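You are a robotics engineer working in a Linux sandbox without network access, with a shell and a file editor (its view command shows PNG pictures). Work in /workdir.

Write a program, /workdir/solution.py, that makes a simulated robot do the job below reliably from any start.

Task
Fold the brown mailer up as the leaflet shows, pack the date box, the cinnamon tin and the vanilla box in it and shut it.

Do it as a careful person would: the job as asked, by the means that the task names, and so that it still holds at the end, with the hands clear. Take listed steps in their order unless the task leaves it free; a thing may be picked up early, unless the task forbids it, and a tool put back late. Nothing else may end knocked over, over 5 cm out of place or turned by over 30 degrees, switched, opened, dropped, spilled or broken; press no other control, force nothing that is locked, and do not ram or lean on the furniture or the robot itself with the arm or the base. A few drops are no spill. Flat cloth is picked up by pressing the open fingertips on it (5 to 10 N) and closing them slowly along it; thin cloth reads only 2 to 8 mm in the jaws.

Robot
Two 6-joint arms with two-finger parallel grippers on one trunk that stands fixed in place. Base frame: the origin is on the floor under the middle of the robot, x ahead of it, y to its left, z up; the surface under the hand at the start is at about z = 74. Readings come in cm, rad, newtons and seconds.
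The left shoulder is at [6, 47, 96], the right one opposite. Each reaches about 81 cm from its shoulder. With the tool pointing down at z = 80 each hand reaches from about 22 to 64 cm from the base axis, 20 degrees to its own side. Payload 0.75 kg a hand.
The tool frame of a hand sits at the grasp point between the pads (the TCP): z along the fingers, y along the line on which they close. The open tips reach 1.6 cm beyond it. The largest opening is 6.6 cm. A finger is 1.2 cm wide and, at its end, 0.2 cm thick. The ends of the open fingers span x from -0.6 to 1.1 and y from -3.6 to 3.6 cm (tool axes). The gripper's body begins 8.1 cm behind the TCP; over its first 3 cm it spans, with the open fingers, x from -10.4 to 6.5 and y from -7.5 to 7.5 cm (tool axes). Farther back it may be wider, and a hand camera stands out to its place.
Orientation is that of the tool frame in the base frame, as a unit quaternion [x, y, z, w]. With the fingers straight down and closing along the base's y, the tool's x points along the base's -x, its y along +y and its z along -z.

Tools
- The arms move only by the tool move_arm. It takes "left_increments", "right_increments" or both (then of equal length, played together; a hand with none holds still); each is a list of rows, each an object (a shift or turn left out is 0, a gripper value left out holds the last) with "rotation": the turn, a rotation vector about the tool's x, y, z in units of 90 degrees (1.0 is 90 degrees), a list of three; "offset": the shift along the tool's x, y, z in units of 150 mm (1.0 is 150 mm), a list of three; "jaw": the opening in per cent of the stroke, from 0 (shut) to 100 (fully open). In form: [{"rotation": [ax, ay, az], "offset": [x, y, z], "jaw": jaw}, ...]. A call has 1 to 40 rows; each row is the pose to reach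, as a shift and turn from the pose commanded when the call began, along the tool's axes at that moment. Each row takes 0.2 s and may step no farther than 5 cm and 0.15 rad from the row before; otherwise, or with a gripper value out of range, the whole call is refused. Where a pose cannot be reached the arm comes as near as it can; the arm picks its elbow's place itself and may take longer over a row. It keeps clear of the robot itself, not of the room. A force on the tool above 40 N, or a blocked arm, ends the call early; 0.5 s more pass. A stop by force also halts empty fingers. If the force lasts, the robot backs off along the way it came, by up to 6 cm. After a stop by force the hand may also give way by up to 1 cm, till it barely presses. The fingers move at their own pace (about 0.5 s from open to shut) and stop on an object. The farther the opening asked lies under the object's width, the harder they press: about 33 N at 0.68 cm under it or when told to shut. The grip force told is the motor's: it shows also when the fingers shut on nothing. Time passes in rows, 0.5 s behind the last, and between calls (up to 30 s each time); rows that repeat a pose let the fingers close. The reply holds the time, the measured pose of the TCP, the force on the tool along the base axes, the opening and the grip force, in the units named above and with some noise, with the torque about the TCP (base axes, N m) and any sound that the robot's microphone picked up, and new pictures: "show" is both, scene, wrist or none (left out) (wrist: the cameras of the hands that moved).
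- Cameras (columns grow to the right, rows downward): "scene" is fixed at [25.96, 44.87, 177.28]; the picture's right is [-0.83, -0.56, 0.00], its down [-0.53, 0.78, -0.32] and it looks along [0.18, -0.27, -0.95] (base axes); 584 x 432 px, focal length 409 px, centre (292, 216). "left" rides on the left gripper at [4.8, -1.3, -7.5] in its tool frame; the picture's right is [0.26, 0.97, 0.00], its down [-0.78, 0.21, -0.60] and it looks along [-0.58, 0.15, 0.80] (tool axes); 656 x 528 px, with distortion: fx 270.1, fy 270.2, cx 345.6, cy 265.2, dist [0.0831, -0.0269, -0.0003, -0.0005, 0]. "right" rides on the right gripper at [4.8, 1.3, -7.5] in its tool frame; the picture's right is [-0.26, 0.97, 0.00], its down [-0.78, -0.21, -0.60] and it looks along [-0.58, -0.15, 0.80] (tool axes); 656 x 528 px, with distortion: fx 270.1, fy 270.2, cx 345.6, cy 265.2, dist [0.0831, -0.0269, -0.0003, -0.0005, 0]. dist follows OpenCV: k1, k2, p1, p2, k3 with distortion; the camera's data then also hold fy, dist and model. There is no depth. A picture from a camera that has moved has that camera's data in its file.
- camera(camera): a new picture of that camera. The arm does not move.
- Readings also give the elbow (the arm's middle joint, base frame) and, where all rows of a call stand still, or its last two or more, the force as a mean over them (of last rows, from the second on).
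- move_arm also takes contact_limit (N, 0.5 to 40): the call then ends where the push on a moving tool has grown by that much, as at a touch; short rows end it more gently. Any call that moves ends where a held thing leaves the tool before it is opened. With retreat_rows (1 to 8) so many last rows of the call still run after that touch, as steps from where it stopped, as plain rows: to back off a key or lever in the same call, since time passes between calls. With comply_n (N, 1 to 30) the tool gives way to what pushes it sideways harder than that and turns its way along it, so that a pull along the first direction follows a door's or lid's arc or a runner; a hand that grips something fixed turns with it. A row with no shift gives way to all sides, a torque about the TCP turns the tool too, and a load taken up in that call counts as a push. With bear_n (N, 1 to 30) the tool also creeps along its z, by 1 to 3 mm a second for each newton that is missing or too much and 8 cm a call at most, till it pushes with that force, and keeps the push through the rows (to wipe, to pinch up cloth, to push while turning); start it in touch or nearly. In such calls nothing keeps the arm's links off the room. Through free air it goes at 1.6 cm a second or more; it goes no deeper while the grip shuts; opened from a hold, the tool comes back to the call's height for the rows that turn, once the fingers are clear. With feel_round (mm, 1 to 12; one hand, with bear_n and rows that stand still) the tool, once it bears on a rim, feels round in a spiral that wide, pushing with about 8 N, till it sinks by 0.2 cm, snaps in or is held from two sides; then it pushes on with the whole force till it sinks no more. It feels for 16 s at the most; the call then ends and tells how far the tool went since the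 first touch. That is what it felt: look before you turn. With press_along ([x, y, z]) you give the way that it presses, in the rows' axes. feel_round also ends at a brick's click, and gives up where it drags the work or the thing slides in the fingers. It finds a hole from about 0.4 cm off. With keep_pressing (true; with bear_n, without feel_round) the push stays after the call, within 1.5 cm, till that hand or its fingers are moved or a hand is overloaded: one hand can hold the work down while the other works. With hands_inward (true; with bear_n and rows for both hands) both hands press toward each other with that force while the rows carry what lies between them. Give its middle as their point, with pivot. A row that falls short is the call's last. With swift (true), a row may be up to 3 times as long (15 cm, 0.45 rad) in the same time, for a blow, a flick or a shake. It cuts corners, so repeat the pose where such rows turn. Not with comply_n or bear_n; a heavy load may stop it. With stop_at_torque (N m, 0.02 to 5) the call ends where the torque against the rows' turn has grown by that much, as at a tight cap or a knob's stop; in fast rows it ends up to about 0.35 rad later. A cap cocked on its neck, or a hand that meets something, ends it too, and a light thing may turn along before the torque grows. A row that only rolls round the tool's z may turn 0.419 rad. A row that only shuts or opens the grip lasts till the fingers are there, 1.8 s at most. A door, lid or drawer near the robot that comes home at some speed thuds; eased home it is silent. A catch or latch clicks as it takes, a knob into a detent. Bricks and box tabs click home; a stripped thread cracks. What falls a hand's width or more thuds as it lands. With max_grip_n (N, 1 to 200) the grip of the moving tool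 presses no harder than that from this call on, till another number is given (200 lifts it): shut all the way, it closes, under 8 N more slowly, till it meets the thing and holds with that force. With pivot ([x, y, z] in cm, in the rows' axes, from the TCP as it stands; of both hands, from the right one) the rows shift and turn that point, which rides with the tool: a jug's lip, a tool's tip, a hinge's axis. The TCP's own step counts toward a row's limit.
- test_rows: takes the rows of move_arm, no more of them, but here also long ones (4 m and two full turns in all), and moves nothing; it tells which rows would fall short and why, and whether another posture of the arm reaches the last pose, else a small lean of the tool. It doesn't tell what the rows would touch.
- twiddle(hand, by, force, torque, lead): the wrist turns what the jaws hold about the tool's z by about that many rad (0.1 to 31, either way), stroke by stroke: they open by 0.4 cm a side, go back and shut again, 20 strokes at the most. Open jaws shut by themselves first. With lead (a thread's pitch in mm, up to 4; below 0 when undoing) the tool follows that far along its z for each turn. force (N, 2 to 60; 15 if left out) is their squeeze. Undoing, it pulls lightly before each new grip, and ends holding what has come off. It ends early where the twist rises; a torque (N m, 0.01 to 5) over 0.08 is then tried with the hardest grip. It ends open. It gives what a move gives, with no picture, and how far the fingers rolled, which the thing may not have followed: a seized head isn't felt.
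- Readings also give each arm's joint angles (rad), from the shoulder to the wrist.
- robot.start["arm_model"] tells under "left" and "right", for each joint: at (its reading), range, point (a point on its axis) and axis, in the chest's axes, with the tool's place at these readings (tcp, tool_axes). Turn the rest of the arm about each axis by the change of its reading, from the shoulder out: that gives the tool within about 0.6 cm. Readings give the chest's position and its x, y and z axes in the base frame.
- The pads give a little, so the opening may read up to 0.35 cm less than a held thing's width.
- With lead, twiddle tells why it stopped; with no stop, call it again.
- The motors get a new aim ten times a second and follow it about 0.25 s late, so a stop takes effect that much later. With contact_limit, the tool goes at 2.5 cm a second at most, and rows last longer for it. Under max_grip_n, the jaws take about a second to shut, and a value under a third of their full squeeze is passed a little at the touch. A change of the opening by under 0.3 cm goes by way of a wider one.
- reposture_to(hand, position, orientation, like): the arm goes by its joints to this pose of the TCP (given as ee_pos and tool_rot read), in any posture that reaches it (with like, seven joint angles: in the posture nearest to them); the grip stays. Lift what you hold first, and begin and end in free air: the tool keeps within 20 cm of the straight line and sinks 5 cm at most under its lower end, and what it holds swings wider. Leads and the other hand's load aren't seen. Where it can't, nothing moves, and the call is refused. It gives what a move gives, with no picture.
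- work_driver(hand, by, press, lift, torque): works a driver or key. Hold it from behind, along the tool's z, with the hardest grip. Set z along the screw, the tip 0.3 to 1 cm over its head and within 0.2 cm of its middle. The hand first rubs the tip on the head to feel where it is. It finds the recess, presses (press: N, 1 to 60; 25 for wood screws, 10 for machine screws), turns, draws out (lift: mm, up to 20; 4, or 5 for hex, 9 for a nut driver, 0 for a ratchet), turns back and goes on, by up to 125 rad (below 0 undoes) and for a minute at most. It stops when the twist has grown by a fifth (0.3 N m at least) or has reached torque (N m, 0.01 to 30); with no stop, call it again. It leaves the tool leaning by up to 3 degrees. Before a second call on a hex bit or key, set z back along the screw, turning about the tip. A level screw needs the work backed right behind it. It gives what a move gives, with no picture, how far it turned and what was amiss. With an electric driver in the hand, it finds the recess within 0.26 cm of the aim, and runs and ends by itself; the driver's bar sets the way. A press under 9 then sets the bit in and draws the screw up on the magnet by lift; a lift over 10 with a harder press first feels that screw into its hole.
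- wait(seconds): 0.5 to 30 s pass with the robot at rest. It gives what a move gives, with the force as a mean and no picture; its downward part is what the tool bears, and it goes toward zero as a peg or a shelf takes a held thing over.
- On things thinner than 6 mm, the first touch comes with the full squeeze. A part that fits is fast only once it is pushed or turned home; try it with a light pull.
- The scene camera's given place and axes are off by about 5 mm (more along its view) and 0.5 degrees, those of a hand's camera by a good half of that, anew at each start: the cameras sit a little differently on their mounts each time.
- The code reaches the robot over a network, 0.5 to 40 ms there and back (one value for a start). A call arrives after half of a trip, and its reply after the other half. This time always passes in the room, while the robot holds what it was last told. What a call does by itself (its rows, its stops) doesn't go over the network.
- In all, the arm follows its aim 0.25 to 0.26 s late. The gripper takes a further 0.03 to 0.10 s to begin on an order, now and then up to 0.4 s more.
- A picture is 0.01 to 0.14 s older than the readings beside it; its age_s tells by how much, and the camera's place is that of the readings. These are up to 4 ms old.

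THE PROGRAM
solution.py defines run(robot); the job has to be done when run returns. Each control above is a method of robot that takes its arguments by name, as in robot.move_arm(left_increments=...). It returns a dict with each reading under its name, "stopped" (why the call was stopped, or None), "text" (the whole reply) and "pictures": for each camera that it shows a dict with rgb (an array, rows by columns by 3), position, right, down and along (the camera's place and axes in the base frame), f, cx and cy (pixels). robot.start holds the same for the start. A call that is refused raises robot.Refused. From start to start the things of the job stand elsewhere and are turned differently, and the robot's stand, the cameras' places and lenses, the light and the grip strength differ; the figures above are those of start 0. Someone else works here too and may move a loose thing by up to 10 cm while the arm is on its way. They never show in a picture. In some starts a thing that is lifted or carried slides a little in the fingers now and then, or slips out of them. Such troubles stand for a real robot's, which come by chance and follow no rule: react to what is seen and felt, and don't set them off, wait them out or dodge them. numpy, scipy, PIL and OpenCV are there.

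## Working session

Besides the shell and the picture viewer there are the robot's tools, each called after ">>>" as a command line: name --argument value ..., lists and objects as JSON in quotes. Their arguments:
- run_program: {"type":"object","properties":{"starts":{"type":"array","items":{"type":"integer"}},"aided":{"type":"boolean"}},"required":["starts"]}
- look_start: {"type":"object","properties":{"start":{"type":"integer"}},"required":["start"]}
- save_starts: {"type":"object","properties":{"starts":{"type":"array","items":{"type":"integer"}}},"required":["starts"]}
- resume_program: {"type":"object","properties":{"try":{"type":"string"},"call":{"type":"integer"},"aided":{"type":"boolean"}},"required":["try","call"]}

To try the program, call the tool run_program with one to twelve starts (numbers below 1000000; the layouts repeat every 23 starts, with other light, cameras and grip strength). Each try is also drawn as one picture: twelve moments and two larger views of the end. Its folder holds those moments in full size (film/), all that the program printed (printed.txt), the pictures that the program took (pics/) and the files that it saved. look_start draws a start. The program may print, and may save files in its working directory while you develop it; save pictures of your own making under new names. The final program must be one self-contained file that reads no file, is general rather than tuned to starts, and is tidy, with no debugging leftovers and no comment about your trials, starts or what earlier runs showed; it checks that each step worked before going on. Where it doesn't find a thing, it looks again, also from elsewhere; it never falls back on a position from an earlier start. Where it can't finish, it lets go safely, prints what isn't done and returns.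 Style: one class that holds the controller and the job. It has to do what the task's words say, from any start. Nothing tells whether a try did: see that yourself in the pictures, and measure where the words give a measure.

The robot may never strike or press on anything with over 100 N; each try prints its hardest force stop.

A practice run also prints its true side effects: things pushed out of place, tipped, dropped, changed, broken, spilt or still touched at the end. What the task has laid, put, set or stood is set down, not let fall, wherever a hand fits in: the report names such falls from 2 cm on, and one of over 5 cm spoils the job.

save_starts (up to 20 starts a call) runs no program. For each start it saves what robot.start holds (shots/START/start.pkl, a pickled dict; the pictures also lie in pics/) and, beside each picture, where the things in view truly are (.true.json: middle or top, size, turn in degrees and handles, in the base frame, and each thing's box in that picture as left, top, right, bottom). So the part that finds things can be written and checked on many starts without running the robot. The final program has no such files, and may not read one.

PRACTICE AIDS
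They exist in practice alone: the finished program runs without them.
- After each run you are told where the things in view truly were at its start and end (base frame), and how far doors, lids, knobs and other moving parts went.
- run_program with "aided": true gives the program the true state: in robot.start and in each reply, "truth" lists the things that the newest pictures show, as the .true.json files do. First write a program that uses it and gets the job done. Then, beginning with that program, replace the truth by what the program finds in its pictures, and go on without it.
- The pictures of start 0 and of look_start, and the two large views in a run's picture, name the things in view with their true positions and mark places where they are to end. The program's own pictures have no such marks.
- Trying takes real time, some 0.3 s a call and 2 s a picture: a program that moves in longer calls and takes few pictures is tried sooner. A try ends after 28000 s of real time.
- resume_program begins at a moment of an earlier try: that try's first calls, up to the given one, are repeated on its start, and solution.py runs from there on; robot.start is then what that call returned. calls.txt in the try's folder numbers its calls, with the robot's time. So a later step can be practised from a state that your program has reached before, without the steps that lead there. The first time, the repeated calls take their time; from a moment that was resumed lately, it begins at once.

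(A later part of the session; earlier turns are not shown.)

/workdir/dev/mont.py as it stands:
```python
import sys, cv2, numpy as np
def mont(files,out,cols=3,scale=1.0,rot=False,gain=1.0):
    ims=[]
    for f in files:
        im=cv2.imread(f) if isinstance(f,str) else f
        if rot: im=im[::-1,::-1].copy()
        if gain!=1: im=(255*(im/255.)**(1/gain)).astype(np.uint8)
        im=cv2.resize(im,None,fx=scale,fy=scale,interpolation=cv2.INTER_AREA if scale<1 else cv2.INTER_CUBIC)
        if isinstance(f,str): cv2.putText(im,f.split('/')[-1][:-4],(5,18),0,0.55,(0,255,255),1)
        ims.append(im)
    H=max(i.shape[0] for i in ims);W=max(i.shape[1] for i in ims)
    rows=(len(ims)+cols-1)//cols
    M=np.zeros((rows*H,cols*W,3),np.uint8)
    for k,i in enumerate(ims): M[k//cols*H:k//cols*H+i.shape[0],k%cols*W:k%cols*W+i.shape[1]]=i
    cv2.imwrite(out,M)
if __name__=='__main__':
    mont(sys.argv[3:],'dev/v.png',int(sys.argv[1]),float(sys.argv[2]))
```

```bash
cd /workdir; cat src/p3_way.py src/p5_fold.py
```

```text
    # ------------------------------------------------------------------------------------ keeping clear

    def arm_points(self, hand, q, jaw):
        """The fingers, the rest of the hand and the arm's links, as balls."""
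        frame, joints, _ = self.links(hand, q)
        fingers, palm = (place(frame, np.vstack([half, half * (1, -1, 1)]))
                         for half in (FINGER[0] + (0, jaw / 2, 0), np.vstack([part[0] for part in PALM])))
        links = np.vstack([np.linspace(joints[3], joints[2], 8), np.linspace(joints[2], joints[0], 8)])
        return balls(fingers), balls(palm), balls(links, ARM_RADIUS)

    def panel(self, name, state={}):
        """Where a panel of the blank's drawing is. A state may name other folds and another place of the box."""
        return state.get("box", self.box) @ panel_frames({**self.folds, **state})[name]

    def card_points(self, state={}, names=PANELS):
        """Points all over these panels of the mailer."""
        if self.box is None or not names:
            return NOTHING
        box, frames = state.get("box", self.box), panel_frames({**self.folds, **state})
        return balls(np.vstack([place(box @ frames[name], PANEL_POINTS[name]) for name in names]), CARD / 2)

    def assume(self, state):
        self.box = state.get("box", self.box)
        self.folds = {name: state.get(name, angle) for name, angle in self.folds.items()}

    @contextlib.contextmanager
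    def imagining(self, state):
        before = dict(self.folds, box=self.box)
        self.assume(state)
        try:
            yield
        finally:
            self.assume(before)

    def surroundings(self, hand):
        """All that a hand must keep off besides the mailer."""
        other = OTHER[hand]
        return np.vstack([self.clutter, *self.arm_points(other, self.aim[other], self.jaw[other])])

    def clearance(self, hand, q, jaw, things, touched=NOTHING):
        """How near (cm) the arm comes to the table, the stand and things; the fingers may meet `touched`."""
        frame = self.forward(hand, q)

        def gap(others, solids, inner):
            local = (others[:, :3] - frame[:3, 3]) @ frame[:3, :3]
            near = np.abs(local + (0, 0, 10)).max(1) < 22
            local = local[near]
            local[:, 1] = np.abs(local[:, 1]) - inner
            return min(((planes[:, :3] @ local.T + planes[:, 3:]).max(0) - others[near, 3]).min(initial=9)
                       for _, planes in solids)

        fingers, palm, links = self.arm_points(hand, q, jaw)
        column = balls(self.shoulder[hand] - np.outer((0, 5, 10), UP), 6.0)
        everything = np.vstack([things, touched])
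        parts = np.vstack([fingers, palm, links[:12]])
        stand = np.hypot(np.maximum(parts[:, 0] - STAND_FRONT, 0), np.maximum(parts[:, 2] - STAND_TOP, 0))
        tall = everything[everything[:, 2] + everything[:, 3] > links[:, 2].min() - 9]
        arm = cdist(links[:, :3], tall[:, :3]) - tall[:, 3] - ARM_RADIUS
        return min(gap(things, [FINGER], jaw / 2), gap(np.vstack([everything, column]), PALM, 0), arm.min(initial=9),
                   (stand - parts[:, 3]).min() - 0.5, palm[:, 2].min() - TABLE, links[:, 2].min() - ARM_RADIUS - TABLE,
                   fingers[:, 2].min() - TABLE + 3 * (len(touched) > 0))

    def travel(self, hand, goal):
        """Takes the arm to these joint angles by a way that is clear."""
        things, start = np.vstack([self.surroundings(hand), self.card_points()]), self.aim[hand]
        ends = [self.clearance(hand, q, self.jaw[hand], things) - 0.3 for q in (start, goal)]

        def clear(a, b):
            for q in np.linspace(a, b, int(np.abs(b - a).max() / 0.05) + 2):
                margins = [end + 4 * np.abs(q - at).max() for end, at in zip(ends, (start, goal))]
                if self.clearance(hand, q, self.jaw[hand], things) < min(2.5, *margins):
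                    return False
            return True

        raised = [[q - (0, lift, 0, 0, 0, 0) for q in (start, goal)] for lift in (0.15, 0.3, 0.5, 0.8)]
        routes = [[]] + [route for pair in raised for route in (pair[:1], pair[1:], pair)]
        chance = np.random.default_rng(0)
        routes += [[np.clip(q + chance.normal(0, (0.25, 0.25, 0.3, 0.5, 0.5, 0.5)), LOW, HIGH) for q in raised[k % 4]]
                   for k in range(300)]
        for route in routes:
            stops = [start, *route, goal]
            if all(clear(a, b) for a, b in zip(stops, stops[1:])):
                for q in stops[1:]:
                    self.swing(hand, q)
                return
        raise RuntimeError(f"the {hand} arm has no clear way")

    def card_gap(self, state, things):
        """How near (cm) the mailer comes to the stand and to things."""
        points = self.card_points(state)[:, :3]
        stand = np.hypot(np.maximum(points[:, 0] - STAND_FRONT, 0),
                         np.maximum(np.maximum(points[:, 2] - STAND_TOP, STAND_BOTTOM - points[:, 2]), 0))
        gaps = cKDTree(points).query(things[:, :3], distance_upper_bound=12)[0] - things[:, 3]
        return min(stand.min(), gaps.min(initial=9))

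    def vetted(self, hand, plans, things=None, margin=0.8):
        """Those plans that the arm can follow clear of everything, each with its joint angles. A plan has steps:
        a tool pose, an opening and the mailer's state. It names the panels that the fingers touch, and may say
        that it goes on from given joint angles or that it moves the mailer."""
        things = self.surroundings(hand) if things is None else things
        for plan in plans:
            path, jaws, states = zip(*plan["steps"])
            touch = plan.get("touch", ())
            rest = [name for name in PANELS if name not in touch]
            if "from" in plan:
                chains = [self.track(hand, plan["from"], path, 99, 9)[1:]]
            else:
                chains = [self.track(hand, q, path[1:], 99, 9) for q in self.postures(hand, path[0])
                          if self.leeway(q[None]) > 0.03]
            chains = [chain for chain in chains if self.leeway(chain) > 0.03]
            chains.sort(key=lambda chain: 0.02 * np.abs(chain[0] - self.aim[hand]).sum() - min(self.leeway(chain), 0.3))
            for chain in chains:
                if all(self.clearance(hand, q, jaw, np.vstack([things, self.card_points(state, rest)]),
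                                      self.card_points(state, touch)) > margin
                       and ("box" not in state or self.card_gap(state, things) > 1.2)
                       for q, jaw, state in list(zip(chain, jaws, states))[::-1]):
                    yield dict(plan, chain=chain, path=path)
                    break

    def approach(self, hand, plans, things=None):
        """Goes to the start of the first plan that the arm can follow, and returns it."""
        for plan in self.vetted(hand, plans, things):
            self.travel(hand, plan["chain"][0])
            return plan
        raise RuntimeError(f"the {hand} hand cannot get to its work")

    @staticmethod
    def stay_at(frame):
        return {"steps": [(frame, STROKE, {})]}

    def follow(self, hand, steps, **options):
        """Takes the tool through steps of a plan."""
        path, jaws, states = zip(*steps)
        stopped = self.move(hand, *path, jaw=jaws, push=[state.get("push", np.zeros(3)) for state in states], **options)
        self.assume(states[-1])
        return stopped

    def bearing(self, hand, point):
        """The heading (degrees) from the shoulder to a point."""
        x, y, _ = point - self.shoulder[hand]
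        return np.degrees(np.arctan2(y, x))

    def park(self, hand):
        """Takes the hand aside, out of the scene camera's view of the work."""
        self.approach(hand, [self.stay_at(tool((32, -60 * SIDE[hand], TABLE + 26), -25 * SIDE[hand], 5))])

    # ------------------------------------------------------------------------------------ calibration

    def viewpoints(self, hand, target, roll, tilt, height):
        """Tool poses from which the hand's camera looks at a point on the table, or as near it as it can."""
        axis = np.array([-0.58, -0.15 * SIDE[hand], 0.8])
        home = unit((self.shoulder[hand] - target) * (1, 1, 0))
        for back in (0, 5, 10, 15, 20, -6, -12):
            for swerve in (0, 25, -25):
                frame = tool(target + back * home + height * UP, self.bearing(hand, target) + swerve, tilt, roll)
                eye, sight = place(frame, (4.8, 0, -7.5)), frame[:3, :3] @ axis
                seen = eye + sight * (eye[2] - TABLE) / max(-sight[2], 0.6)
                yield self.stay_at(shift((target + back * home - seen) * (1, 1, 0)) @ frame)

    def calibrate(self):
        """Learns where hands and cameras truly are from pictures of the flat blank."""
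        stations = ((0, 0, 16, 4), (75, 20, 12, 8), (0, 25, 12, 14), (-75, 35, 10, 0), (-70, 0, 16, 12),
                    (0, -15, 12, -3), (90, 45, 12, 2))
        sightings, fingers = [self.find_blank()], []
        for hand in HANDS:
            views = []
            for roll, tilt, height, v in stations:
                try:
                    self.approach(hand, self.viewpoints(hand, place(self.box, (0, v, 0)), roll, tilt, height))
                except RuntimeError:
                    continue
                views.append(self.look(hand))
                yaw = np.arctan2(self.box[1, 0], self.box[0, 0])
                frame = self.search_blank(views[-1], self.box[:2, 3], 8, yaw + np.radians(np.arange(-12, 13, 2)))
                match = self.fit_blank(views[-1], frame, np.array([1, 1, 1, 0.05, 0.05, 0.05]))[1]
                if len(match[0]) > 60:
                    sightings.append((views[-1], match))
            fingers.append((views[0], self.match_fingers(views)))
            self.park(hand)
        self.sightings = sightings, fingers
        return self.adjust(sightings, fingers)


    # ---------------------------------------------------------------------------------------- holding down

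    def felt(self, hand):
        return np.array(self.reply[f"{hand}_wrist_force"])

    def bear(self, hand, force):
        """Presses down until the tool feels this force."""
        for _ in range(12):
            missing = force - self.felt(hand)[2]
            if abs(missing) < 1 + force / 10:
                return
            self.move(hand, push=self.push[hand] - np.clip(0.6 * missing, -10, 6) * UP, hold=1)

    def touch_down(self, hand, plan, force):
        """Lowers the fingertips along a plan's first steps on to what lies there, and presses on it."""
        self.travel(hand, plan["chain"][0])
        self.move(hand, plan["path"][1], jaw=STROKE)
        self.move(hand, shift(0.05 * UP) @ plan["path"][2], step=0.5, hold=1)
        self.bear(hand, force)

    def give_way(self, hand, tip=TIP):
        """Takes the place where a fingertip has got to as the aim."""
        gap = place(self.here(hand), tip) - place(self.aimed(hand), tip)
        self.steer(hand, self.track(hand, self.aim[hand], [shift(gap) @ self.aimed(hand)])[-1], False)

    def lift_off(self, hand):
        """Takes the pressing fingertips off."""
        self.move(hand)
        self.move(hand, shift(6 * UP) @ self.aimed(hand))

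    def lies_flat(self, name):
        return name is None or abs(self.folds[name]) < 4 and self.lies_flat(PANELS[name][0])

    def press_plans(self, hand, spots):
        """Ways to set the open fingertips on spots (u, v) of panels that lie flat, the most upright first."""
        for tilt, spot, swerve, roll in itertools.product(range(0, 46, 9), spots, (0, 20, -20, 40, -40), (0, 180)):
            point = place(self.box, (*spot, CARD))
            heading, corner = self.bearing(hand, point) + swerve, TIP + (0.5 - roll / 180, 0, 0)
            yield {"steps": [(tool(point + height * UP, heading, tilt, roll, corner), STROKE, {}) for height in (6, 1, 0)],
                   "touch": [name for name in PANELS if self.lies_flat(name)]}

    def swept(self, hand, plan):
        """All the room that a hand and the mailer take up during a plan."""
        parts = [part for q, (_, jaw, _) in zip(plan["chain"], plan["steps"]) for part in self.arm_points(hand, q, jaw)]
        return np.vstack(parts + [self.card_points(state, self.moved_by(state)) for _, _, state in plan["steps"]])

    @staticmethod
    def moved_by(state):
        """The panels that move with these creases."""
        names = []
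        for name, (parent, *_) in PANELS.items():
            if name in state or parent in names:
                names.append(name)
        return names

    # ---------------------------------------------------------------------------------------- ploughing

    def plough_plans(self, name, contacts):
        """Ways to lift a flat panel by pushing the rear fingertip against its edge: friction carries it.
        A contact is a point of the edge and the heading of the push, both on the blank."""
        for (u, v, heading), tilt, roll in itertools.product(contacts, (15, 5), (90, -90)):
            tip, along = TIP - (0, np.sign(roll) * STROKE / 2, 0), about_z(np.radians(heading))[:, 0]
            facing = self.box @ tool((0, 0, 0), heading, tilt, roll)
            states = [{name: angle} for angle in (0, 0, 0, *range(0, 43, 7))]
            points = [place(self.box, (u, v, height) - 0.7 * along) for height in (4.5, 0.9, 0.05)]
            points += [place(self.panel(name, state), (u, v, 0.1)) for state in states[3:]]
            yield {"steps": [(pose(facing[:3, :3], point) @ shift(-tip), STROKE, state)
                             for point, state in zip(points, states)],
                   "touch": [name], "tip": tip, "spots": list(self.spots_along((u, v), along[:2])),
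                   "ways": [self.panel(name, state)[:3, :3] @ along for state in states[3:]]}

    def spots_along(self, start, way):
        """Spots well inside flat panels on a line over the blank, the farthest first."""
        flat = [np.float32(PANELS[name][3]) for name in PANELS if self.lies_flat(name)]
        for distance in range(48, 17, -3):
            spot = start + distance * way
            if all(any(cv2.pointPolygonTest(shape, tuple(spot + gap), True) > -0.4 for shape in flat)
                   for gap in ((0, 0), (3, 0), (0, 3), (-3, 0), (0, -3))):
                yield spot

    def plough(self, hand, plan, force):
        """Follows a plough plan while the other hand holds the blank. Returns how high the edge came."""
        path, tip, ways = plan["path"], plan["tip"], plan["ways"]
        self.touch_down(hand, plan, 4)
        down = self.push[hand][2] + 2
        for _ in range(8):
            self.give_way(hand, tip)
            self.move(hand, push=7 * ways[0] + down * UP, hold=1)
            if -self.felt(hand) @ ways[0] > max(self.felt(hand)[2], 0) + 3.5:
                break
            down += np.clip(0.5 * (self.felt(hand)[2] - 2), -1.5, 5)
        push, height = force, 0.0
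        self.move(hand, push=push * ways[0] + (down + 1) * UP, hold=1)
        self.give_way(hand, tip)
        offset = shift(place(self.aimed(hand), tip) - place(path[3], tip))
        for waypoint, way in zip(path[4:], ways[1:]):
            push = min(push + 0.6 * (force + self.felt(hand) @ way), force + 8)
            self.move(hand, offset @ waypoint, push=push * way, step=0.3)
            if -self.felt(hand) @ way < 6:
                break
            height = place(self.here(hand), tip)[2] - TABLE
        else:
            self.move(hand, push=(0, 0, 0), step=1.0)
        self.move(hand, shift(-2.5 * ways[0] + UP) @ self.aimed(hand), step=1.5)
        return height

    # ------------------------------------------------------------------------------ scooping and pinching

    @staticmethod
    def pinch_pose(point, heading, roll):
        """The tool's pose on the blank's drawing when it pinches the card with its fingertips at a point."""
        return tool((*point, CARD / 2), heading, 90, roll)

    def scoop_steps(self, name, pinch, depth, state):
        """Slips the lower finger under a panel's raised edge and lifts the panel till it lies along the finger."""
        under = self.panel(name, state) @ shift((STROKE - CARD) / 2 * UP) @ pinch
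        tip = TIP - (0, np.sign(under[2, 1]) * STROKE / 2, 0)
        edge = place(self.panel(name) @ pinch, TIP - (0, 0, depth))
        edge[2] = max(edge[2] - 1.45, TABLE + 0.45)
        inward = unit(under[:3, 2] * (1, 1, 0))
        points = [edge - 3.5 * inward + 5 * UP, edge - 1.8 * inward, edge + 0.9 * inward]
        return [(pose(under[:3, :3], point) @ shift(-tip), STROKE, {}) for point in points] + [(under, STROKE, state)]

    def held_steps(self, name, pinch, states):
        return [(self.panel(name, state) @ pinch, 0, state) for state in states]

    def let_go(self, hand, opening=2.5, back=6):
        """Opens a pinch and draws the fingers off."""
        self.move(hand, jaw=opening, hold=1)
        self.move(hand, self.aimed(hand) @ shift((0, 0, -back)), step=1.5)

    def carry_states(self, start, goal):
        """The box sliding and turning from one place on the table to another."""
        return [{"box": box} for box in between(start, goal, 3.0, 0.15)]

    # ------------------------------------------------------------------------------ the front and back walls

    def ear_plans(self, wall, raising):
        """Ways to scoop up a wall's left ear and pinch it, and then, if raising, to turn the wall past upright."""
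        ear, sign = f"left {wall} ear", 1 if wall == "back" else -1
        for angle, entry, skew in itertools.product((45, 55), (10, 0, -15, -30), (33, 27) if raising else (0,)):
            along = about_z(np.radians(-sign * entry))[:2, 0]
            first = self.pinch_pose((-15.75, sign * (10.2 + entry / 25)) + 3.3 * along, -sign * entry, -sign * 90)
            pinch = self.pinch_pose((-12.1, sign * 11.1), -sign * skew, -sign * 90) if raising else first
            states = [{ear: angle}] + [{wall: OVERBEND * part, ear: np.interp(part, (0, 0.7), (angle, 5))}
                                       for part in np.linspace(0, 1, 10)[1:] if raising]
            steps = self.scoop_steps(ear, first, 3.3, states[0]) + self.scoop_steps(ear, pinch, 3.3, states[0])[-1:]
            yield {"steps": steps + self.held_steps(ear, pinch, states), "touch": [ear, wall], "pinch": pinch}

    def plan_ear(self, wall, raising):
        """Plans for holding the blank down, for lifting the wall's left ear and for what is done with it."""
        ear, sign = f"left {wall} ear", 1 if wall == "back" else -1
        contacts = [(-15.75, sign * 11.7, -sign * heading) for heading in (18, 26, 34, 42)]
        contacts += [(-14.6, sign * 12.4, -sign * 58), (-15.75, sign * 9.2, 0)]
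        with self.imagining({ear: max(self.folds[ear], 17)}):
            work = next(self.vetted("left", self.ear_plans(wall, raising), self.clutter), None)
        if work:
            scoop = self.swept("left", dict(work, steps=work["steps"][:6]))
            with self.imagining({ear: 0}):
                for plough in self.vetted("left", self.plough_plans(ear, contacts), self.clutter):
                    room = np.vstack([self.clutter, scoop, self.swept("left", plough)])
                    for holding in self.vetted("right", self.press_plans("right", plough["spots"]), room, 1.2):
                        return holding, plough, work
        return None

    def pinch_ear(self, wall, raising):
        """Gets a wall's left ear off the table and between the left fingers. Returns the plan that is begun."""
        ear = f"left {wall} ear"
        holding, plough, _ = self.plan_ear(wall, raising)
        self.touch_down("right", holding, 26)
        for _ in range(3):
            if self.folds[ear] < 12:
                self.folds[ear] = max(self.folds[ear], np.degrees(np.arcsin(self.plough("left", plough, 18) / 5.75)) - 20)
                self.note("left", "ploughed %.0f" % self.folds[ear])
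        plan = self.approach("left", self.ear_plans(wall, raising), self.clutter)
        self.follow("left", plan["steps"][1:2], step=1.5)
        self.follow("left", plan["steps"][2:5], step=0.8)
        self.follow("left", plan["steps"][5:6], step=0.7, hold=2)
        self.lift_off("right")
        return plan
```

```bash
cd /workdir; cat src/p6_work.py; cat dev/harness.py dev/lib.py dev/build.py dev/show.py; for e in 11 12 13 14; do echo "--- e$e"; cat dev/e$e.py; done
```

```text
    # ------------------------------------------------------------------------------ pinching and pushing

    def pinch_plans(self, name, spots, headings, then=(), opening=5.0):
        """Ways to take a panel that stands free between the fingers, and then to take it through states."""
        for heading, spot, roll in itertools.product(headings, spots, (90, -90)):
            pinch = self.pinch_pose(spot, heading, roll)
            there = self.panel(name) @ pinch
            steps = [(there @ shift((0, 0, -back)), opening, {}) for back in (7, 3.5, 0)]
            yield {"steps": steps + self.held_steps(name, pinch, [{}, *then]), "touch": self.neighbours(name)}

    def neighbours(self, name):
        """A panel and those that go on from it in its plane."""
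        return [name] + [other for other, (parent, *_) in PANELS.items() if parent == name and abs(self.folds[other]) < 30
                         or other == PANELS[name][0] and abs(self.folds[name]) < 30]

    def pinch(self, hand, plans):
        """Pinches a panel by the first plan that the arm can follow, and returns the plan's further steps."""
        plan = self.approach(hand, plans)
        self.move(hand, jaw=plan["steps"][0][1])
        self.follow(hand, plan["steps"][1:3], step=1.5)
        self.follow(hand, plan["steps"][3:4], hold=4)
        return plan["steps"][4:]

    def holding_steps(self, hand, name, states):
        """The steps that take the panel which a hand holds through states."""
        return self.held_steps(name, np.linalg.inv(self.panel(name)) @ self.aimed(hand), states)

    def depth(self, name, state, frame, jaw):
        """How far (cm) the fingers reach through a panel's outer face."""
        half = FINE_FINGER[0] + (0, jaw / 2, 0)
        points = place(np.linalg.inv(self.panel(name, state)) @ frame, np.vstack([half, half * (1, -1, 1)]))
        return points[over_panel(name, points), 2].max(initial=-9)

    def against(self, name, state, frame, jaw):
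        """The tool's pose, shifted till the fingers just touch a panel's outer face."""
        return shift(-self.depth(name, state, frame, jaw) * self.panel(name, state)[:3, 2]) @ frame

    def push_plans(self, name, spot, states, facings, force, off=1.5, also=()):
        """Ways to take a panel through states with the shut fingertips on a spot of its outer face. A facing is
        the tool's heading, tilt and roll in the mailer's frame, at the start and at the end."""
        states = [dict(state, push=force * (k > 0) * self.panel(name, state)[:3, 2]) for k, state in enumerate(states)]
        for first, last in facings:
            frames = [pose((self.box @ tool((0, 0, 0), *facing))[:3, :3], place(self.panel(name, state), (*spot, 0)))
                      for state, facing in zip(states, np.linspace(first, last, len(states)))]
            steps = [(self.against(name, state, frame @ shift(-TIP), 0), 0, state) for frame, state in zip(frames, states)]
            near = shift(-off * self.panel(name, states[0])[:3, 2]) @ steps[0][0]
            yield {"steps": [(near @ shift((0, 0, -5)), 0, {}), (near, 0, {})] + steps, "touch": [name, *also]}

    def rocked(self, angle):
        """The mailer's pose when it is rocked back about its back crease."""
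        return self.box @ turn((1, 0, 0), -angle, (0, 6.15, 0))

    def ear_push_plans(self, side, wall):
        ear, sign = f"{side} {wall} ear", 1 if wall == "back" else -1
        inward, toward = 90 + 90 * SIDE[side], -SIDE[side] * sign
        facings = [((inward + toward * first, tilt, roll), (inward + toward * last, tilt, roll))
                   for last, first, tilt, roll in itertools.product((45, 30, 60), (-10, -25, 0), (50, 60, 40), (0, 180, 90, -90))]
        states = [{ear: angle} for angle in np.linspace(self.folds[ear], 160, 9)]
        return self.push_plans(ear, (14.6 * SIDE[side], 10.2 * sign), states, facings, 2.0)

    def roll_plans(self, side):
        """Ways to stand a side's outer wall up, to roll its inner wall over and to squeeze the two together."""
        sign, (outer, top, inner) = SIDE[side], (f"{side} {name}" for name in ("outer", "top", "inner"))
        rolled = (self.folds[top] + self.folds[inner]) / 2
        states = [{outer: angle} for angle in np.linspace(self.folds[outer], 90, 5)]
        states += [{outer: 90, top: angle, inner: angle} for angle in np.linspace(rolled, 90, 10)[1:]]
        for v, skew, roll in itertools.product((-1, -2, 0), (0, 12, 24), (90, -90)):
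            steps = []
            for state in states:
                wall = self.panel(outer, state)
                spot = place(self.panel(inner, state), (22.8 * sign, v, 0))
                across = place(np.linalg.inv(wall), spot)[2]
                roll_angle = state.get(top, 0)
                jaw = min(STROKE * (state[outer] - self.folds[outer]) / (90 - self.folds[outer]),
                          across + np.interp(roll_angle, (45, 55, 80), (9, 1.5, 0)))
                facing = wall @ self.pinch_pose((0, 0), 90 + sign * (90 - skew), roll)
                lead = TIP + (0, np.sign(facing[:3, 1] @ wall[:3, 2]) * jaw / 2, 0)
                frame = pose(facing[:3, :3], spot) @ shift(-lead)
                if roll_angle < 30:
                    frame = self.against(inner, state, frame, jaw)
                steps.append((frame, jaw, dict(state, push=2.5 * (roll_angle < 70) * self.panel(inner, state)[:3, 2])))
            near = shift(-1.5 * self.panel(inner)[:3, 2]) @ steps[0][0]
            yield {"steps": [(near @ shift((0, 0, -5)), 0, {}), (near, 0, {})] + steps,
                   "touch": [outer, top, inner, f"{side} front ear", f"{side} back ear"]}

    def flap_plans(self, side):
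        """Ways to scoop up a side's flap and to raise it."""
        sign, outer, inner = SIDE[side], f"{side} outer", f"{side} inner"
        for angle, entry, roll in itertools.product((45, 55), (0, 15, -15), (90, -90)):
            pinch = self.pinch_pose((22.5 * sign, -2.5), 90 + 90 * sign + entry, roll)
            under = shift((STROKE - CARD) / 2 * UP) @ pinch
            steps = self.scoop_steps(inner, pinch, 3.0, {outer: angle})[:3]
            tip = TIP - (0, np.sign(steps[0][0][2, 1]) * STROKE / 2, 0)
            for raised in np.arange(5, 86, 10):
                frame = self.panel(inner, {outer: max(raised, angle)}) @ under
                spot = place(self.panel(inner, {outer: raised}), (sign * np.interp(raised, (0, angle), (24.3, 22.5)), -2.5, 0))
                steps.append((pose(frame[:3, :3], spot) @ shift(-tip), STROKE, {outer: raised}))
            yield {"steps": steps, "touch": [outer, f"{side} top", inner]}


# ======== development harness (not part of the final program) ========
import pickle, base64, zlib, time, traceback
np.set_printoptions(precision=2, suppress=True, linewidth=200)
def short(n): return n.replace('brown mailer ','').replace('right ','R').replace('left ','L').replace(' wall','').replace('wall ','').replace('lid wing','wing').replace('tuck ','').replace(' ','')
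def yaw_of(T): return np.degrees(np.arctan2(T[1,0],T[0,0]))
LOG=[]
NAMES={'front wall':'front','back wall':'back','lid':'lid','tuck flap':'flap',**{f'{d} {a}':f'{d} {b}' for d in HANDS for a,b in (('front ear','front ear'),('back ear','back ear'),('outer wall','outer'),('wall top','top'),('inner wall','inner'),('lid wing','wing'))}}
MID={'floor':(0,0),'front':(0,-9.78),'back':(0,9.82),'lid':(0,19.45),'flap':(0,28.8),**{f'{d} {a}':(SIDE[d]*u,v) for d in HANDS for a,u,v in (('outer',14,0),('top',17.98,0),('inner',21.91,0),('front ear',12.76,-9.68),('back ear',12.76,9.68),('wing',11.9,19.48))}}
class Spy:
    def __init__(s,robot,n=0): s.r=robot; s.n=n; s.start=robot.start; s.Refused=robot.Refused; s.truth={}; s.new={}; s.sounds=[]
    def __getattr__(s,name):
        if name.startswith('__'): raise AttributeError(name)
        def f(**kw):
            r=getattr(s.r,name)(**kw); s.n+=1
            if r.get('truth'): s.new={t['name']:t for t in r['truth']}; s.truth.update(s.new)
            if r.get('stopped'): print('   [%d] STOPPED'%s.n,r['stopped'])
            for l in r['text'].split('\n'):
                if 'sound' in l.lower() or 'heard' in l or 'click' in l or 'thud' in l or 'out of reach' in l: print('   [%d]'%s.n,l[:150])
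            return r
        return f
class Dev(MailerPacker):
    def play(s,h,orders,options):
        r=MailerPacker.play(s,h,orders,options)
        if not r: LOG.append((s.robot.n,h,s.sent[h],s.joints(h)-s.zero[h],np.r_[s.reply[h+'_wrist_force'],s.reply[h+'_wrist_torque']],s.way[h].copy(),s.push[h].copy(),s.aim[h]-s.zero[h]))
        return r
    def ang(s,cam,*names):
        v=s.look(cam); s.keep(v); T={short(n):t for n,t in s.robot.new.items()}
        return ' '.join('%s=%.1f'%(n,T[n]['now']) if n in T else n+'=?' for n in names)
    def note(s,h,tag,tip=TIP): s.rep(h,tag,tip)
    def true_state(s):
        T={('floor' if n=='brown mailer' else NAMES.get(n[13:])):t for n,t in s.robot.new.items() if n.startswith('brown mailer')}; T.pop(None,None)
        folds=dict(s.folds,**{n:t['now'] for n,t in T.items() if 'now' in t}); F=panel_frames(folds)
        def known(n): return n in ('floor',None) or (n in T and known(PANELS[n][0]))
        ns=[n for n in T]; W=np.array([1 if known(n) else 0.15 for n in ns])[:,None]
        P=np.array([place(F[n],(*MID[n],0.15)) for n in ns]); Q=np.array([T[n]['centre'] for n in ns])+(0,0,0.04)
        B0=np.linalg.inv(s.fix)@s.box if hasattr(s,'fix') else s.box
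        x=least_squares(lambda x:np.r_[(W*(place(B0@nudge(x),P)-Q)).ravel(),0.01*x[:3],0.1*x[3:]],np.zeros(6)).x
        return B0@nudge(x),folds
    def observe(s,tag='',cam='scene'):
        s.see(tag,cam); B,s.folds=s.true_state()
        if not hasattr(s,'fix'): s.fix=s.box@np.linalg.inv(B)
        s.box=s.fix@B
        b=s.robot.truth.get('goods board')
        if b and len(s.clutter)==0:
            g=np.array([(x,y,z) for x in np.linspace(-.5,.5,11)*b['size'][0] for y in np.linspace(-.5,.5,13)*b['size'][1] for z in (1.6,)])
            s.clutter=balls(place(s.fix@on_table(*b['centre'][:2],np.radians(b['yaw'])),g))
    def ck(s,name):
        d={k:v for k,v in s.__dict__.items() if k not in ('robot','sightings','reply') and not k.startswith('_')}
        d['reply']={k:v for k,v in s.reply.items() if k not in ('pictures','arm_model','truth')}
        pickle.dump((s.robot.n,d),open('ck_%s.pkl'%name,'wb')); print('== ck',name,'call',s.robot.n,'t=%.0f'%s.reply['clock'])
    def see(s,tag='',cam='scene'):
        v=s.look(cam); T=s.robot.new; o=''
        if hasattr(s,'fix') and sum(n.startswith('brown') for n in T)>2:
            D=np.linalg.inv(s.box)@s.fix@s.true_state()[0]; o='| box off %s %s'%(D[:3,3].round(1),np.degrees(Rotation.from_matrix(D[:3,:3]).as_rotvec()).round())
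        print('   [%d]'%s.robot.n,tag,' '.join('%s=%.0f'%(short(n),t['now']) for n,t in sorted(T.items()) if 'now' in t and abs(t['now'])>1.5),o)
        s.keep(v,tag); return v
    def keep(s,v,tag=''):
        pickle.dump(dict(view={k:x for k,x in v.items() if k!='log'},box=s.box,folds=dict(s.folds),truth=dict(s.robot.truth),new=list(s.robot.new),aim={h:s.joints(h) for h in HANDS},jaw=dict(s.jaw),tag=tag),open('v%03d.pkl'%s.robot.n,'wb'))
    def rep(s,h,tag='',tip=TIP):
        B=np.linalg.inv(s.box); a=place(B@s.here(h),tip); b=place(B@s.aimed(h),tip)
        print('   [%d]'%s.robot.n,tag,h[0],'tip',a,'err',a-b,'F',B[:3,:3]@np.array(s.reply[h+'_wrist_force']),'w',s.reply[h+'_width'])
def run(robot):
    if CK:
        n,d=pickle.loads(zlib.decompress(base64.b64decode(CK))); m=Dev.__new__(Dev); d.pop('pinch',None); m.__dict__.update(d); m.robot=Spy(robot,n)
    else: m=Dev(Spy(robot))
    try: experiment(m)
    except Exception: print(''.join(traceback.format_exc().splitlines(True)[-7:]))
    pickle.dump(LOG,open('log.pkl','wb'))
import sys,pickle,json,glob,time,os
import numpy as np
np.set_printoptions(precision=2,suppress=True,linewidth=200)
SRC=''.join(open(f).read() for f in sorted(glob.glob('/workdir/src/p[0-8]*.py')))
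exec(compile(SRC,'src','exec'))
sys.path.insert(0,'/workdir/dev')
from mont import mont
class Fake:
    def __init__(s,i):
        s.start=pickle.load(open(f'/workdir/shots/{i}/start.pkl','rb')); s.pics=dict(s.start['pictures'])
        s.truth={t['name']:t for c in ('left','right','scene') for t in json.load(open(glob.glob(f'/workdir/shots/{i}/pics/*{c}.true.json')[0]))['things']}
    def camera(s,camera): return {'pictures':{camera:s.pics[camera]}}
def yaw_of(T): return np.degrees(np.arctan2(T[1,0],T[0,0]))

def load(ck,view=None):
    n,d=pickle.load(open(ck,'rb')); m=MailerPacker.__new__(MailerPacker); d.pop('pinch',None); m.__dict__.update(d)
    if view:
        v=pickle.load(open(view,'rb')); m.aim=dict(v['aim']); m.jaw=dict(v['jaw']); m.box=v['box']; m.folds=dict(v['folds'])
    return m
def why(m,hand,plans,things=None,n=12):
    things=m.surroundings(hand) if things is None else things
    k=0
    for plan in plans:
        path,jaws,states=zip(*plan['steps']); touch=plan.get('touch',()); rest=[x for x in PANELS if x not in touch]
        for q in ([plan['from']] if 'from' in plan else m.postures(hand,path[0])):
            ch=m.track(hand,q,path,99,9)[1:]; lw=m.leeway(ch)
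            if lw<0.03:
                if lw>-0.6: L=np.minimum(ch-LOW,HIGH-ch); i,j=np.unravel_index(L.argmin(),L.shape); print('  lee %.2f step %d joint %d swing %.2f'%(lw,i,j,np.abs(np.diff(ch,axis=0)).max(initial=0)))
                continue
            c=[m.clearance(hand,q,j,np.vstack([things,m.card_points(f,rest)]),m.card_points(f,touch)) for q,j,f in zip(ch,jaws,states)]
            print('z',path[-1][:3,2],'lee %.2f'%lw,'clear',np.round(c,1)); k+=1
        if k>=n: break
def layout(i):
    f=Fake(i); m=MailerPacker(f); t=f.truth; b=t.get('brown mailer') or t.get('brown mailer inside')
    m.box=on_table(*b['centre'][:2],np.radians(b['yaw'])); b=t.get('goods board')
    if b is None:
        c=t['cinnamon tin']; b=dict(centre=c['centre'],yaw=c['yaw'])
    g=np.array([(x,y,1.6) for x in np.linspace(-9.5,9.5,11) for y in np.linspace(-12.5,12.5,13)]+[(x,y,3.2) for x in np.linspace(-6,6,7) for y in np.linspace(-10.5,10.5,11)])
    m.clutter=balls(place(on_table(*b['centre'][:2],np.radians(b['yaw'])),g)); return m
def where(B): return '(%.0f %.0f %.0f)'%(*B[:2,3],yaw_of(B))
def showlog(run,ck,a,b,tip=TIP,hand=None,box=None):
    m=load(ck); B=np.linalg.inv(m.box if box is None else box)
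    for n,h,sent,q,w,way,push,aim in pickle.load(open(run+'/log.pkl','rb')):
        if a<=n<=b and hand in (None,h):
            T=B@m.forward(h,q+m.zero[h]); A=B@m.forward(h,aim+m.zero[h])
            print(n,h[0],'tip',place(T,tip),'aim',place(A,tip),'F',(B[:3,:3]@w[:3]).round(1),'push',(B[:3,:3]@push).round(1),'y',T[:3,1].round(1))
import sys,glob,pickle,base64,zlib,os
# usage: build.py experiment.py [checkpoint.pkl]   |   build.py final
os.chdir('/workdir')
src=''.join(open(f).read() for f in sorted(glob.glob('src/p[0-8]*.py')))
if sys.argv[1]=='final': out=src+open('src/p9_run.py').read()
else:
    ck=''
    if len(sys.argv)>2:
        b=open(sys.argv[2],'rb').read(); ck=base64.b64encode(zlib.compress(b)).decode(); print('resume: try',os.path.dirname(sys.argv[2]),'call',pickle.loads(b)[0])
    out=src+open('dev/harness.py').read()+open(sys.argv[1]).read()+'\nCK=%r\n'%ck
compile(out,'solution.py','exec'); open('solution.py','w').write(out)
# show.py RUN calls... [crop l t r b] [scale]
import sys,pickle,numpy as np,cv2
def show(run,calls,crop=None,k=1,cols=3,out='/workdir/dev/v.png',gain=1.0):
    ims=[]
    for c in calls:
        d=pickle.load(open(f'{run}/v{c:03d}.pkl','rb')); im=d['view']['rgb']
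        if crop: im=im[crop[1]:crop[3],crop[0]:crop[2]]
        im=cv2.resize(np.clip(im*gain,0,255).astype(np.uint8),None,fx=k,fy=k,interpolation=cv2.INTER_CUBIC).copy()
        cv2.putText(im,str(c),(4,16),0,0.55,(255,255,0),2); ims.append(im)
    H=max(i.shape[0] for i in ims); W=max(i.shape[1] for i in ims)
    ims=[np.pad(i,((0,H-i.shape[0]),(0,W-i.shape[1]),(0,0))) for i in ims]
    while len(ims)%cols and len(ims)>cols: ims.append(ims[0]*0)
    cv2.imwrite(out,np.vstack([np.hstack(ims[i:i+cols]) for i in range(0,len(ims),cols)])[...,::-1])
if __name__=='__main__':
    a=sys.argv
    show(a[1],[int(x) for x in a[2].split(',')],eval(a[3]) if len(a)>3 else None,float(a[4]) if len(a)>4 else 1,int(a[5]) if len(a)>5 else 3)
--- e11
def experiment(m):
    E='left back ear'; goal=on_table(40,26,np.radians(-115)); N=14
    boxes=between(m.box,goal,np.linalg.norm(goal[:3,3]-m.box[:3,3])/9.99,9)
    states=[{'back':a,E:np.interp(a,(0,70,100,138),(45,5,5,-17)),'box':boxes[min(k,9)]} for k,a in enumerate(np.linspace(10,138,N))]
    S=m.holding_steps('left',E,states); m.follow('left',S,step=1.5,hold=1); m.rep('left','138'); m.see()
    fac=[((h,t,r),)*2 for t in (50,55,60) for h in (195,180,210) for r in (0,-90,90)]
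    P=m.approach('right',m.push_plans('lid',(8.3,15.5),[{'back':a} for a in np.linspace(138,166,5)],fac))
    m.move('right',jaw=0); m.follow('right',P['steps'][1:3],step=1,hold=1); m.rep('right','touch'); m.see()
    m.let_go('left',4,6); m.see()
    for k in (4,5,6):
        m.follow('right',P['steps'][k-1:k+1] if k==4 else P['steps'][k:k+1],step=0.7,hold=1); m.rep('right','press'); m.see()
    m.robot.wait(seconds=12); m.see()
    m.follow('right',P['steps'][2:6][::-1],step=0.7,hold=1); m.see()
    m.move('left',S[-1][0],step=1.5); m.move('left',jaw=0,hold=4); m.rep('left','repinch')
    m.follow('right',P['steps'][:2][::-1]); m.park('right'); m.see(); m.S=S; m.ck('pressed')
    m.follow('left',m.holding_steps('left',E,[{'back':a,E:np.interp(a,(0,70,100,138),(45,5,5,-17))} for a in np.linspace(138,84,6)]),step=1.5,hold=1); m.rep('left','84'); m.see()
    m.ck('up')
--- e12
def experiment(m):
    E='left back ear'; SET=67; goal=on_table(34,22,np.radians(-88)); m.folds[E]=5
    m.follow('left',m.holding_steps('left',E,[dict(s,back=SET) for s in m.carry_states(m.box,goal)]),step=1.5,hold=1)
    states=[{'back':SET,'box':m.rocked(SET-w),E:np.interp(w,(0,70),(45,5))} for w in np.linspace(SET,0,7)]
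    m.follow('left',m.holding_steps('left',E,states),step=1.5,hold=1); m.rep('left','laid')
    m.let_go('left',5,5); m.move('left',shift(4*UP)@m.aimed('left')); m.folds[E]=15; m.see('let go'); m.ck('onback')
    t=m.robot.new['brown mailer']; print(t, m.box[:3,3],m.fix[:3,3])
    m.box=m.fix@turn(UP,t['yaw'],t['centre'])@turn((1,0,0),-t['tilt'],t['centre'])@shift(np.array(t['centre'])-(0,0,0.15)); print(m.box); m.folds['back']=t['tilt']
    then=[{'front':np.interp(k,(0,1),(0,100)),'box':m.rocked(-t['tilt']*k)} for k in np.linspace(0,1,9)[1:]]
    S=m.pinch('left',m.pinch_plans('front',[(-2,-10.6)],[70,80],then,6.6)); m.rep('left','pinched'); m.see()
    m.follow('left',S[:4],step=1.5,hold=1); m.rep('left','half'); m.see()
    m.follow('left',S[4:],step=1.5,hold=1); m.rep('left','down'); m.see(); m.ck('front')
--- e13
def ears(m,h):
    for wall in ('back','front'):
        ear=f'{h} {wall} ear'
        P=next(m.vetted(h,m.ear_push_plans(h,wall),margin=0.5)); m.travel(h,P['chain'][0]); m.move(h,jaw=0); S=P['steps']
        m.follow(h,S[1:6],step=1.2,hold=1); m.rep(h,str(round(S[5][2][ear]))); m.see()
        m.follow(h,S[6:],step=1.2,hold=1); m.rep(h,'160'); m.see(); m.robot.wait(seconds=12); m.see()
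        m.follow(h,[(p,j,{ear:s[ear]}) for p,j,s in S[5:-1][::-1]],step=1.5); m.move(h,m.aimed(h)@shift((0,0,-7))); m.observe('ear done')
def experiment(m):
    m.observe(); tilt=np.degrees(np.arccos(m.box[2,2]))
    then=[{'front':np.interp(k,(0,1),(0,100)),'box':m.rocked(-tilt*k)} for k in np.linspace(0,1,9)[1:]]
    S=m.pinch('left',m.pinch_plans('front',[(-2,-10.6)],[70,80],then,6.6)); m.rep('left','pinched'); m.see()
    m.follow('left',S[:4],step=1.5,hold=1); m.rep('left','half'); m.see()
    m.follow('left',S[4:],step=1.5,hold=1); m.rep('left','down'); m.see(); m.ck('front')
    m.follow('left',m.holding_steps('left','front',[{'front':91,'box':on_table(36,22,np.radians(-95))}]),step=1.5,hold=1); m.observe('station')
    m.pinch('right',m.pinch_plans('front',[(7.3,-10.6)],[140,130])); m.rep('right','pinched')
    m.let_go('left',4,6); m.move('right',push=-12*UP,hold=1); m.rep('right','press'); m.park('left'); m.observe('held'); m.ck('held')
    ears(m,'left'); m.ck('ears')
    flat=m.box; A=m.aimed('right'); m.move('right',shift(3.5*UP)@A,step=1,hold=1); m.park('left'); m.observe('lifted')
    P=m.approach('left',m.flap_plans('left')); S=P['steps']; m.follow('left',S[1:2],step=1.5); m.follow('left',S[2:5],step=0.8,hold=1); m.rep('left','under'); m.see()
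    m.move('right',A,push=-15*UP,step=1,hold=1); m.box=flat; m.folds['front']=91; m.folds['left outer']=0
    S=next(m.vetted('left',m.flap_plans('left')))['steps']; m.see('lowered')
    m.follow('left',S[5:8],step=1,hold=1); m.rep('left','45'); m.see()
    m.follow('left',S[8:],step=1,hold=1); m.rep('left','85'); m.see(); m.see('','left'); m.ck('raised')
--- e14
def experiment(m):
    h='left'; m.robot.wait(seconds=6)
    with m.imagining({'left outer':0}): S=next(m.vetted(h,m.flap_plans(h)))['steps']
    m.follow(h,S[6:-1][::-1],step=1.5,hold=1); m.move(h,m.aimed(h)@shift((0,0,-7))); m.park(h); m.observe('sprung'); m.ck('sprung')
    P=m.approach(h,m.roll_plans(h)); S=P['steps']; m.move(h,jaw=0)
    m.follow(h,S[1:7],step=1.2,hold=1); m.rep(h,'up'); m.see()
    for k in range(7,16):
        m.follow(h,S[k:k+1],step=0.8,hold=1)
        if k>=9: m.rep(h,'roll %d'%S[k][2]['left top']); m.see('',h)
    m.move(h,jaw=0,hold=4); m.rep(h,'shut'); m.see('',h); m.see(); m.ck('squeezed')
    m.let_go(h,4,8); m.see('',h); m.park(h); m.observe('after'); m.ck('rolled')
```

```bash
cd /workdir; ls runs/037_start1 runs/036_start1 | head -80; cat src/p2_see.py
```

```text
runs/036_start1:
calls.txt
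ck_ears.pkl
ck_front.pkl
ck_held.pkl
ck_raised.pkl
film
film.png
log.pkl
pics
printed.txt
solution.py
v131.pkl
v140.pkl
v142.pkl
v144.pkl
v146.pkl
v157.pkl
v163.pkl
v165.pkl
v167.pkl
v170.pkl
v175.pkl
v177.pkl
v179.pkl
v182.pkl
v187.pkl
v191.pkl
v193.pkl
v195.pkl
v197.pkl
v198.pkl

runs/037_start1:
calls.txt
ck_rolled.pkl
ck_sprung.pkl
ck_squeezed.pkl
film
film.png
log.pkl
pics
printed.txt
solution.py
v203.pkl
v207.pkl
v211.pkl
v213.pkl
v215.pkl
v217.pkl
v219.pkl
v221.pkl
v223.pkl
v225.pkl
v226.pkl
v229.pkl
v231.pkl
    # ----------------------------------------------------------------------------------------- seeing

    def look(self, camera):
        """A new picture, with its camera's calibrated pose."""
        view = dict(self.robot.camera(camera=camera)["pictures"][camera], camera=camera)
        view["given"] = pose(np.c_[view["right"], view["down"], view["along"]], view["position"])
        if camera in HANDS:
            view["readings"] = self.joints(camera) - self.zero[camera]
            view["given"] = np.linalg.inv(self.forward(camera, view["readings"])) @ view["given"]
        view["log"] = np.log(cv2.GaussianBlur(view["rgb"].astype(np.float32), (0, 0), 0.7) + 4)
        return self.posed(view)

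    def posed(self, view):
        camera = view["camera"]
        frame = view["given"] @ nudge(self.mount[camera])
        if camera in HANDS:
            frame = self.forward(camera, view["readings"] + self.zero[camera]) @ frame
        return dict(view, pose=frame)

    @staticmethod
    def card_shade(view, brown_spots):
        """An image in which card is higher than the table, and the mask of where it is one or the other."""
        red, green, blue = np.moveaxis(view["log"], -1, 0)
        hue, warmth = 0.7 * (green - blue) - (red - green), red - blue
        pixels = project(view, brown_spots)
        values = np.array([sample(image, pixels, 0) for image in (hue, warmth, green)])
        usual = np.median(values[:, (values[1] > 0.15) & (values[2] > 3.9)], axis=1)
        brown = (np.abs(hue - usual[0]) < 0.17) & (np.abs(warmth - usual[1]) < 0.27) & (green > usual[2] - 0.8)
        return hue + 0.12 * green, brown

    @staticmethod
    def match_edges(view, shade, usable, points, normals, reach, least):
        """Searches across the model's edges for the steepest fall of `shade`. Returns the points that found
        one, the pixels of those falls and the edges' normals in the picture."""
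        pixels = project(view, points)
        run = project(view, points + 0.1 * np.cross(UP, normals)) - pixels
        across = unit(run[:, ::-1] * (1, -1) + 1e-9)
        across *= np.sign(((project(view, points + 0.1 * normals) - pixels) * across).sum(1))[:, None]
        line = pixels[:, None] + across[:, None] * np.arange(-reach - 3, reach + 4)[:, None]
        windows = np.lib.stride_tricks.sliding_window_view
        fall = windows(sample(shade, line), 7, 1) @ np.array([1, 1, 1, 0, -1, -1, -1]) / 3
        fall *= windows(sample(usable.astype(np.float32), line) > 0.9, 7, 1)[..., [0, -1]].all(-1)
        best = fall[:, 1:-1].argmax(1) + 1
        before, peak, after = (fall[np.arange(len(best)), best + k] for k in (-1, 0, 1))
        offset = best - reach + np.clip((before - after) / np.minimum(2 * (before - 2 * peak + after), -1e-6), -1, 1)
        found = peak > least
        return points[found], (pixels + across * offset[:, None])[found], across[found]

    @staticmethod
    def misses(view, match, moved=np.eye(4)):
        points, pixels, across = match
        return ((project(view, place(moved, points)) - pixels) * across).sum(1)

    @staticmethod
    def blank_edges(step=0.6):
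        corners = HALF_OUTLINE + [(-u, v) for u, v in HALF_OUTLINE[-2::-1]]
        points, normals = along_edges(corners, step)
        return points + CARD * UP, normals

    def search_blank(self, view, middle, span, yaws):
        """The pose at which the flat blank's outline best fits a picture laid on the table."""
        cell, half = 0.4, 85
        steps = np.arange(-half - round(span / cell), half + round(span / cell) + 1) * cell
        grid = np.stack(np.broadcast_arrays(middle[0] + steps, middle[1] + steps[:, None], TABLE + CARD), -1)
        shade, brown = self.card_shade(view, grid[half:-half:2, half:-half:2].reshape(-1, 3))
        pixels = project(view, grid)
        flat = cv2.GaussianBlur(sample(shade, pixels), (0, 0), 1.0)
        usable = cv2.erode((sample(brown, pixels, 0) > 0).astype(np.float32), np.ones((5, 5)))
        slopes = np.clip(np.stack(np.gradient(flat)[::-1], -1), -0.025, 0.025) * usable[..., None]
        slopes = cv2.GaussianBlur(slopes, (0, 0), 1.2)
        points, normals = self.blank_edges()
        results = []
        for yaw in yaws:
            template = np.zeros((2 * half + 1, 2 * half + 1, 2), np.float32)
            column, row = (np.round(points @ about_z(yaw).T / cell).astype(int)[:, :2] + half).T
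            template[row, column] = -(normals @ about_z(yaw).T)[:, :2]
            _, score, _, (column, row) = cv2.minMaxLoc(cv2.matchTemplate(slopes, template, cv2.TM_CCORR))
            results.append((score, *grid[row + half, column + half, :2], yaw))
        return on_table(*max(results)[1:])

    def fit_blank(self, view, frame, freedom):
        """Refines where the flat blank lies as this view has it. Returns that pose and the matched edges."""
        points, normals = self.blank_edges()
        shade, brown = self.card_shade(view, place(frame, points * 0.6))
        scale = view["f"] / np.linalg.norm(view["pose"][:3, 3] - frame[:3, 3])
        local = dict(view, pose=np.linalg.inv(frame) @ view["pose"])
        change = np.zeros(6)
        for reach in (1.6, 1.1, 0.7, 0.4, 0.3):
            reach = max(round(reach * scale), 3)
            moved = dict(view, pose=np.linalg.inv(nudge(change * freedom)) @ local["pose"])
            match = self.match_edges(moved, shade, brown, points, normals, reach, 0.04)
            change = least_squares(lambda x: np.r_[self.misses(local, match, nudge(x * freedom)), x], change,
                                   loss="cauchy", f_scale=max(reach / 5, 0.7)).x
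        good = np.abs(self.misses(local, match, nudge(change * freedom))) < 1.5
        return frame @ nudge(change * freedom), tuple(part[good] for part in match)

    def find_blank(self):
        """Finds the flat blank in the scene camera's picture."""
        view = self.look("scene")
        frame = self.search_blank(view, (42, 15), 32, np.radians(np.arange(0, 360, 4)))
        frame, match = self.fit_blank(view, frame, np.array([1, 1, 0, 0, 0, 0.1]))
        if len(match[0]) < 70:
            raise RuntimeError("the blank is not to be seen")
        self.box = frame
        return view, match

    def match_fingers(self, views):
        """The edges of the open fingertips in a hand's pictures, in the tool's frame."""
        hand = views[0]["camera"]
        mirror = np.array([1, -SIDE[hand], 1])
        edges = [along_edges(corners, 0.08, 0.5) for corners in FINGER_OUTLINES]
        points, normals = (np.vstack(part) for part in zip(*edges))
        points, normals = (points + TIP[2] * UP) * mirror, -normals * mirror
        dark = -np.sqrt(np.mean([view["rgb"].max(2) for view in views], 0)).astype(np.float32)
        local, change = dict(views[0], pose=views[0]["given"]), np.zeros(3)
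        for reach in (20, 10, 5):
            moved = dict(local, pose=shift(-change) @ local["pose"])
            match = self.match_edges(moved, dark, dark < 0, points, normals, reach, 1.0)
            change = least_squares(lambda x: np.r_[self.misses(local, match, shift(x)), x], change,
                                   loss="cauchy", f_scale=reach / 4).x
        return match

    def adjust(self, sightings, fingers):
        """Fits the joints' zeros, the cameras' mounts and the blank's pose to all that was seen of it."""
        spread = np.r_[[0.03] * 12, ([0.3] * 3 + [0.008] * 3) * 2, 0.5, 0.5, 1.0, [0.008] * 3, 2, 2, 0.05]
        start = self.box

        def errors(scaled):
            values = scaled * spread
            self.zero["left"], self.zero["right"], self.mount["left"], self.mount["right"], self.mount["scene"] = (
                values[:30].reshape(5, 6))
            self.box = start @ nudge(np.array([*values[30:32], 0, 0, 0, values[32]]))
            blank = [self.misses(self.posed(view), match, self.box) for view, match in sightings]
            tips = [2 * self.misses(dict(view, pose=view["given"] @ nudge(self.mount[view["camera"]])), match)
                    for view, match in fingers]
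            return np.concatenate(blank + tips)

        def softened(scaled):
            error = errors(scaled)
            return np.r_[error / (1 + (error / 2) ** 2) ** 0.25, 6 * scaled]

        before = dict(self.zero)
        error = errors(least_squares(softened, np.zeros(len(spread)), max_nfev=30).x)
        for hand in HANDS:
            self.aim[hand] = self.aim[hand] + self.zero[hand] - before[hand]
        return np.median(np.abs(error))
```

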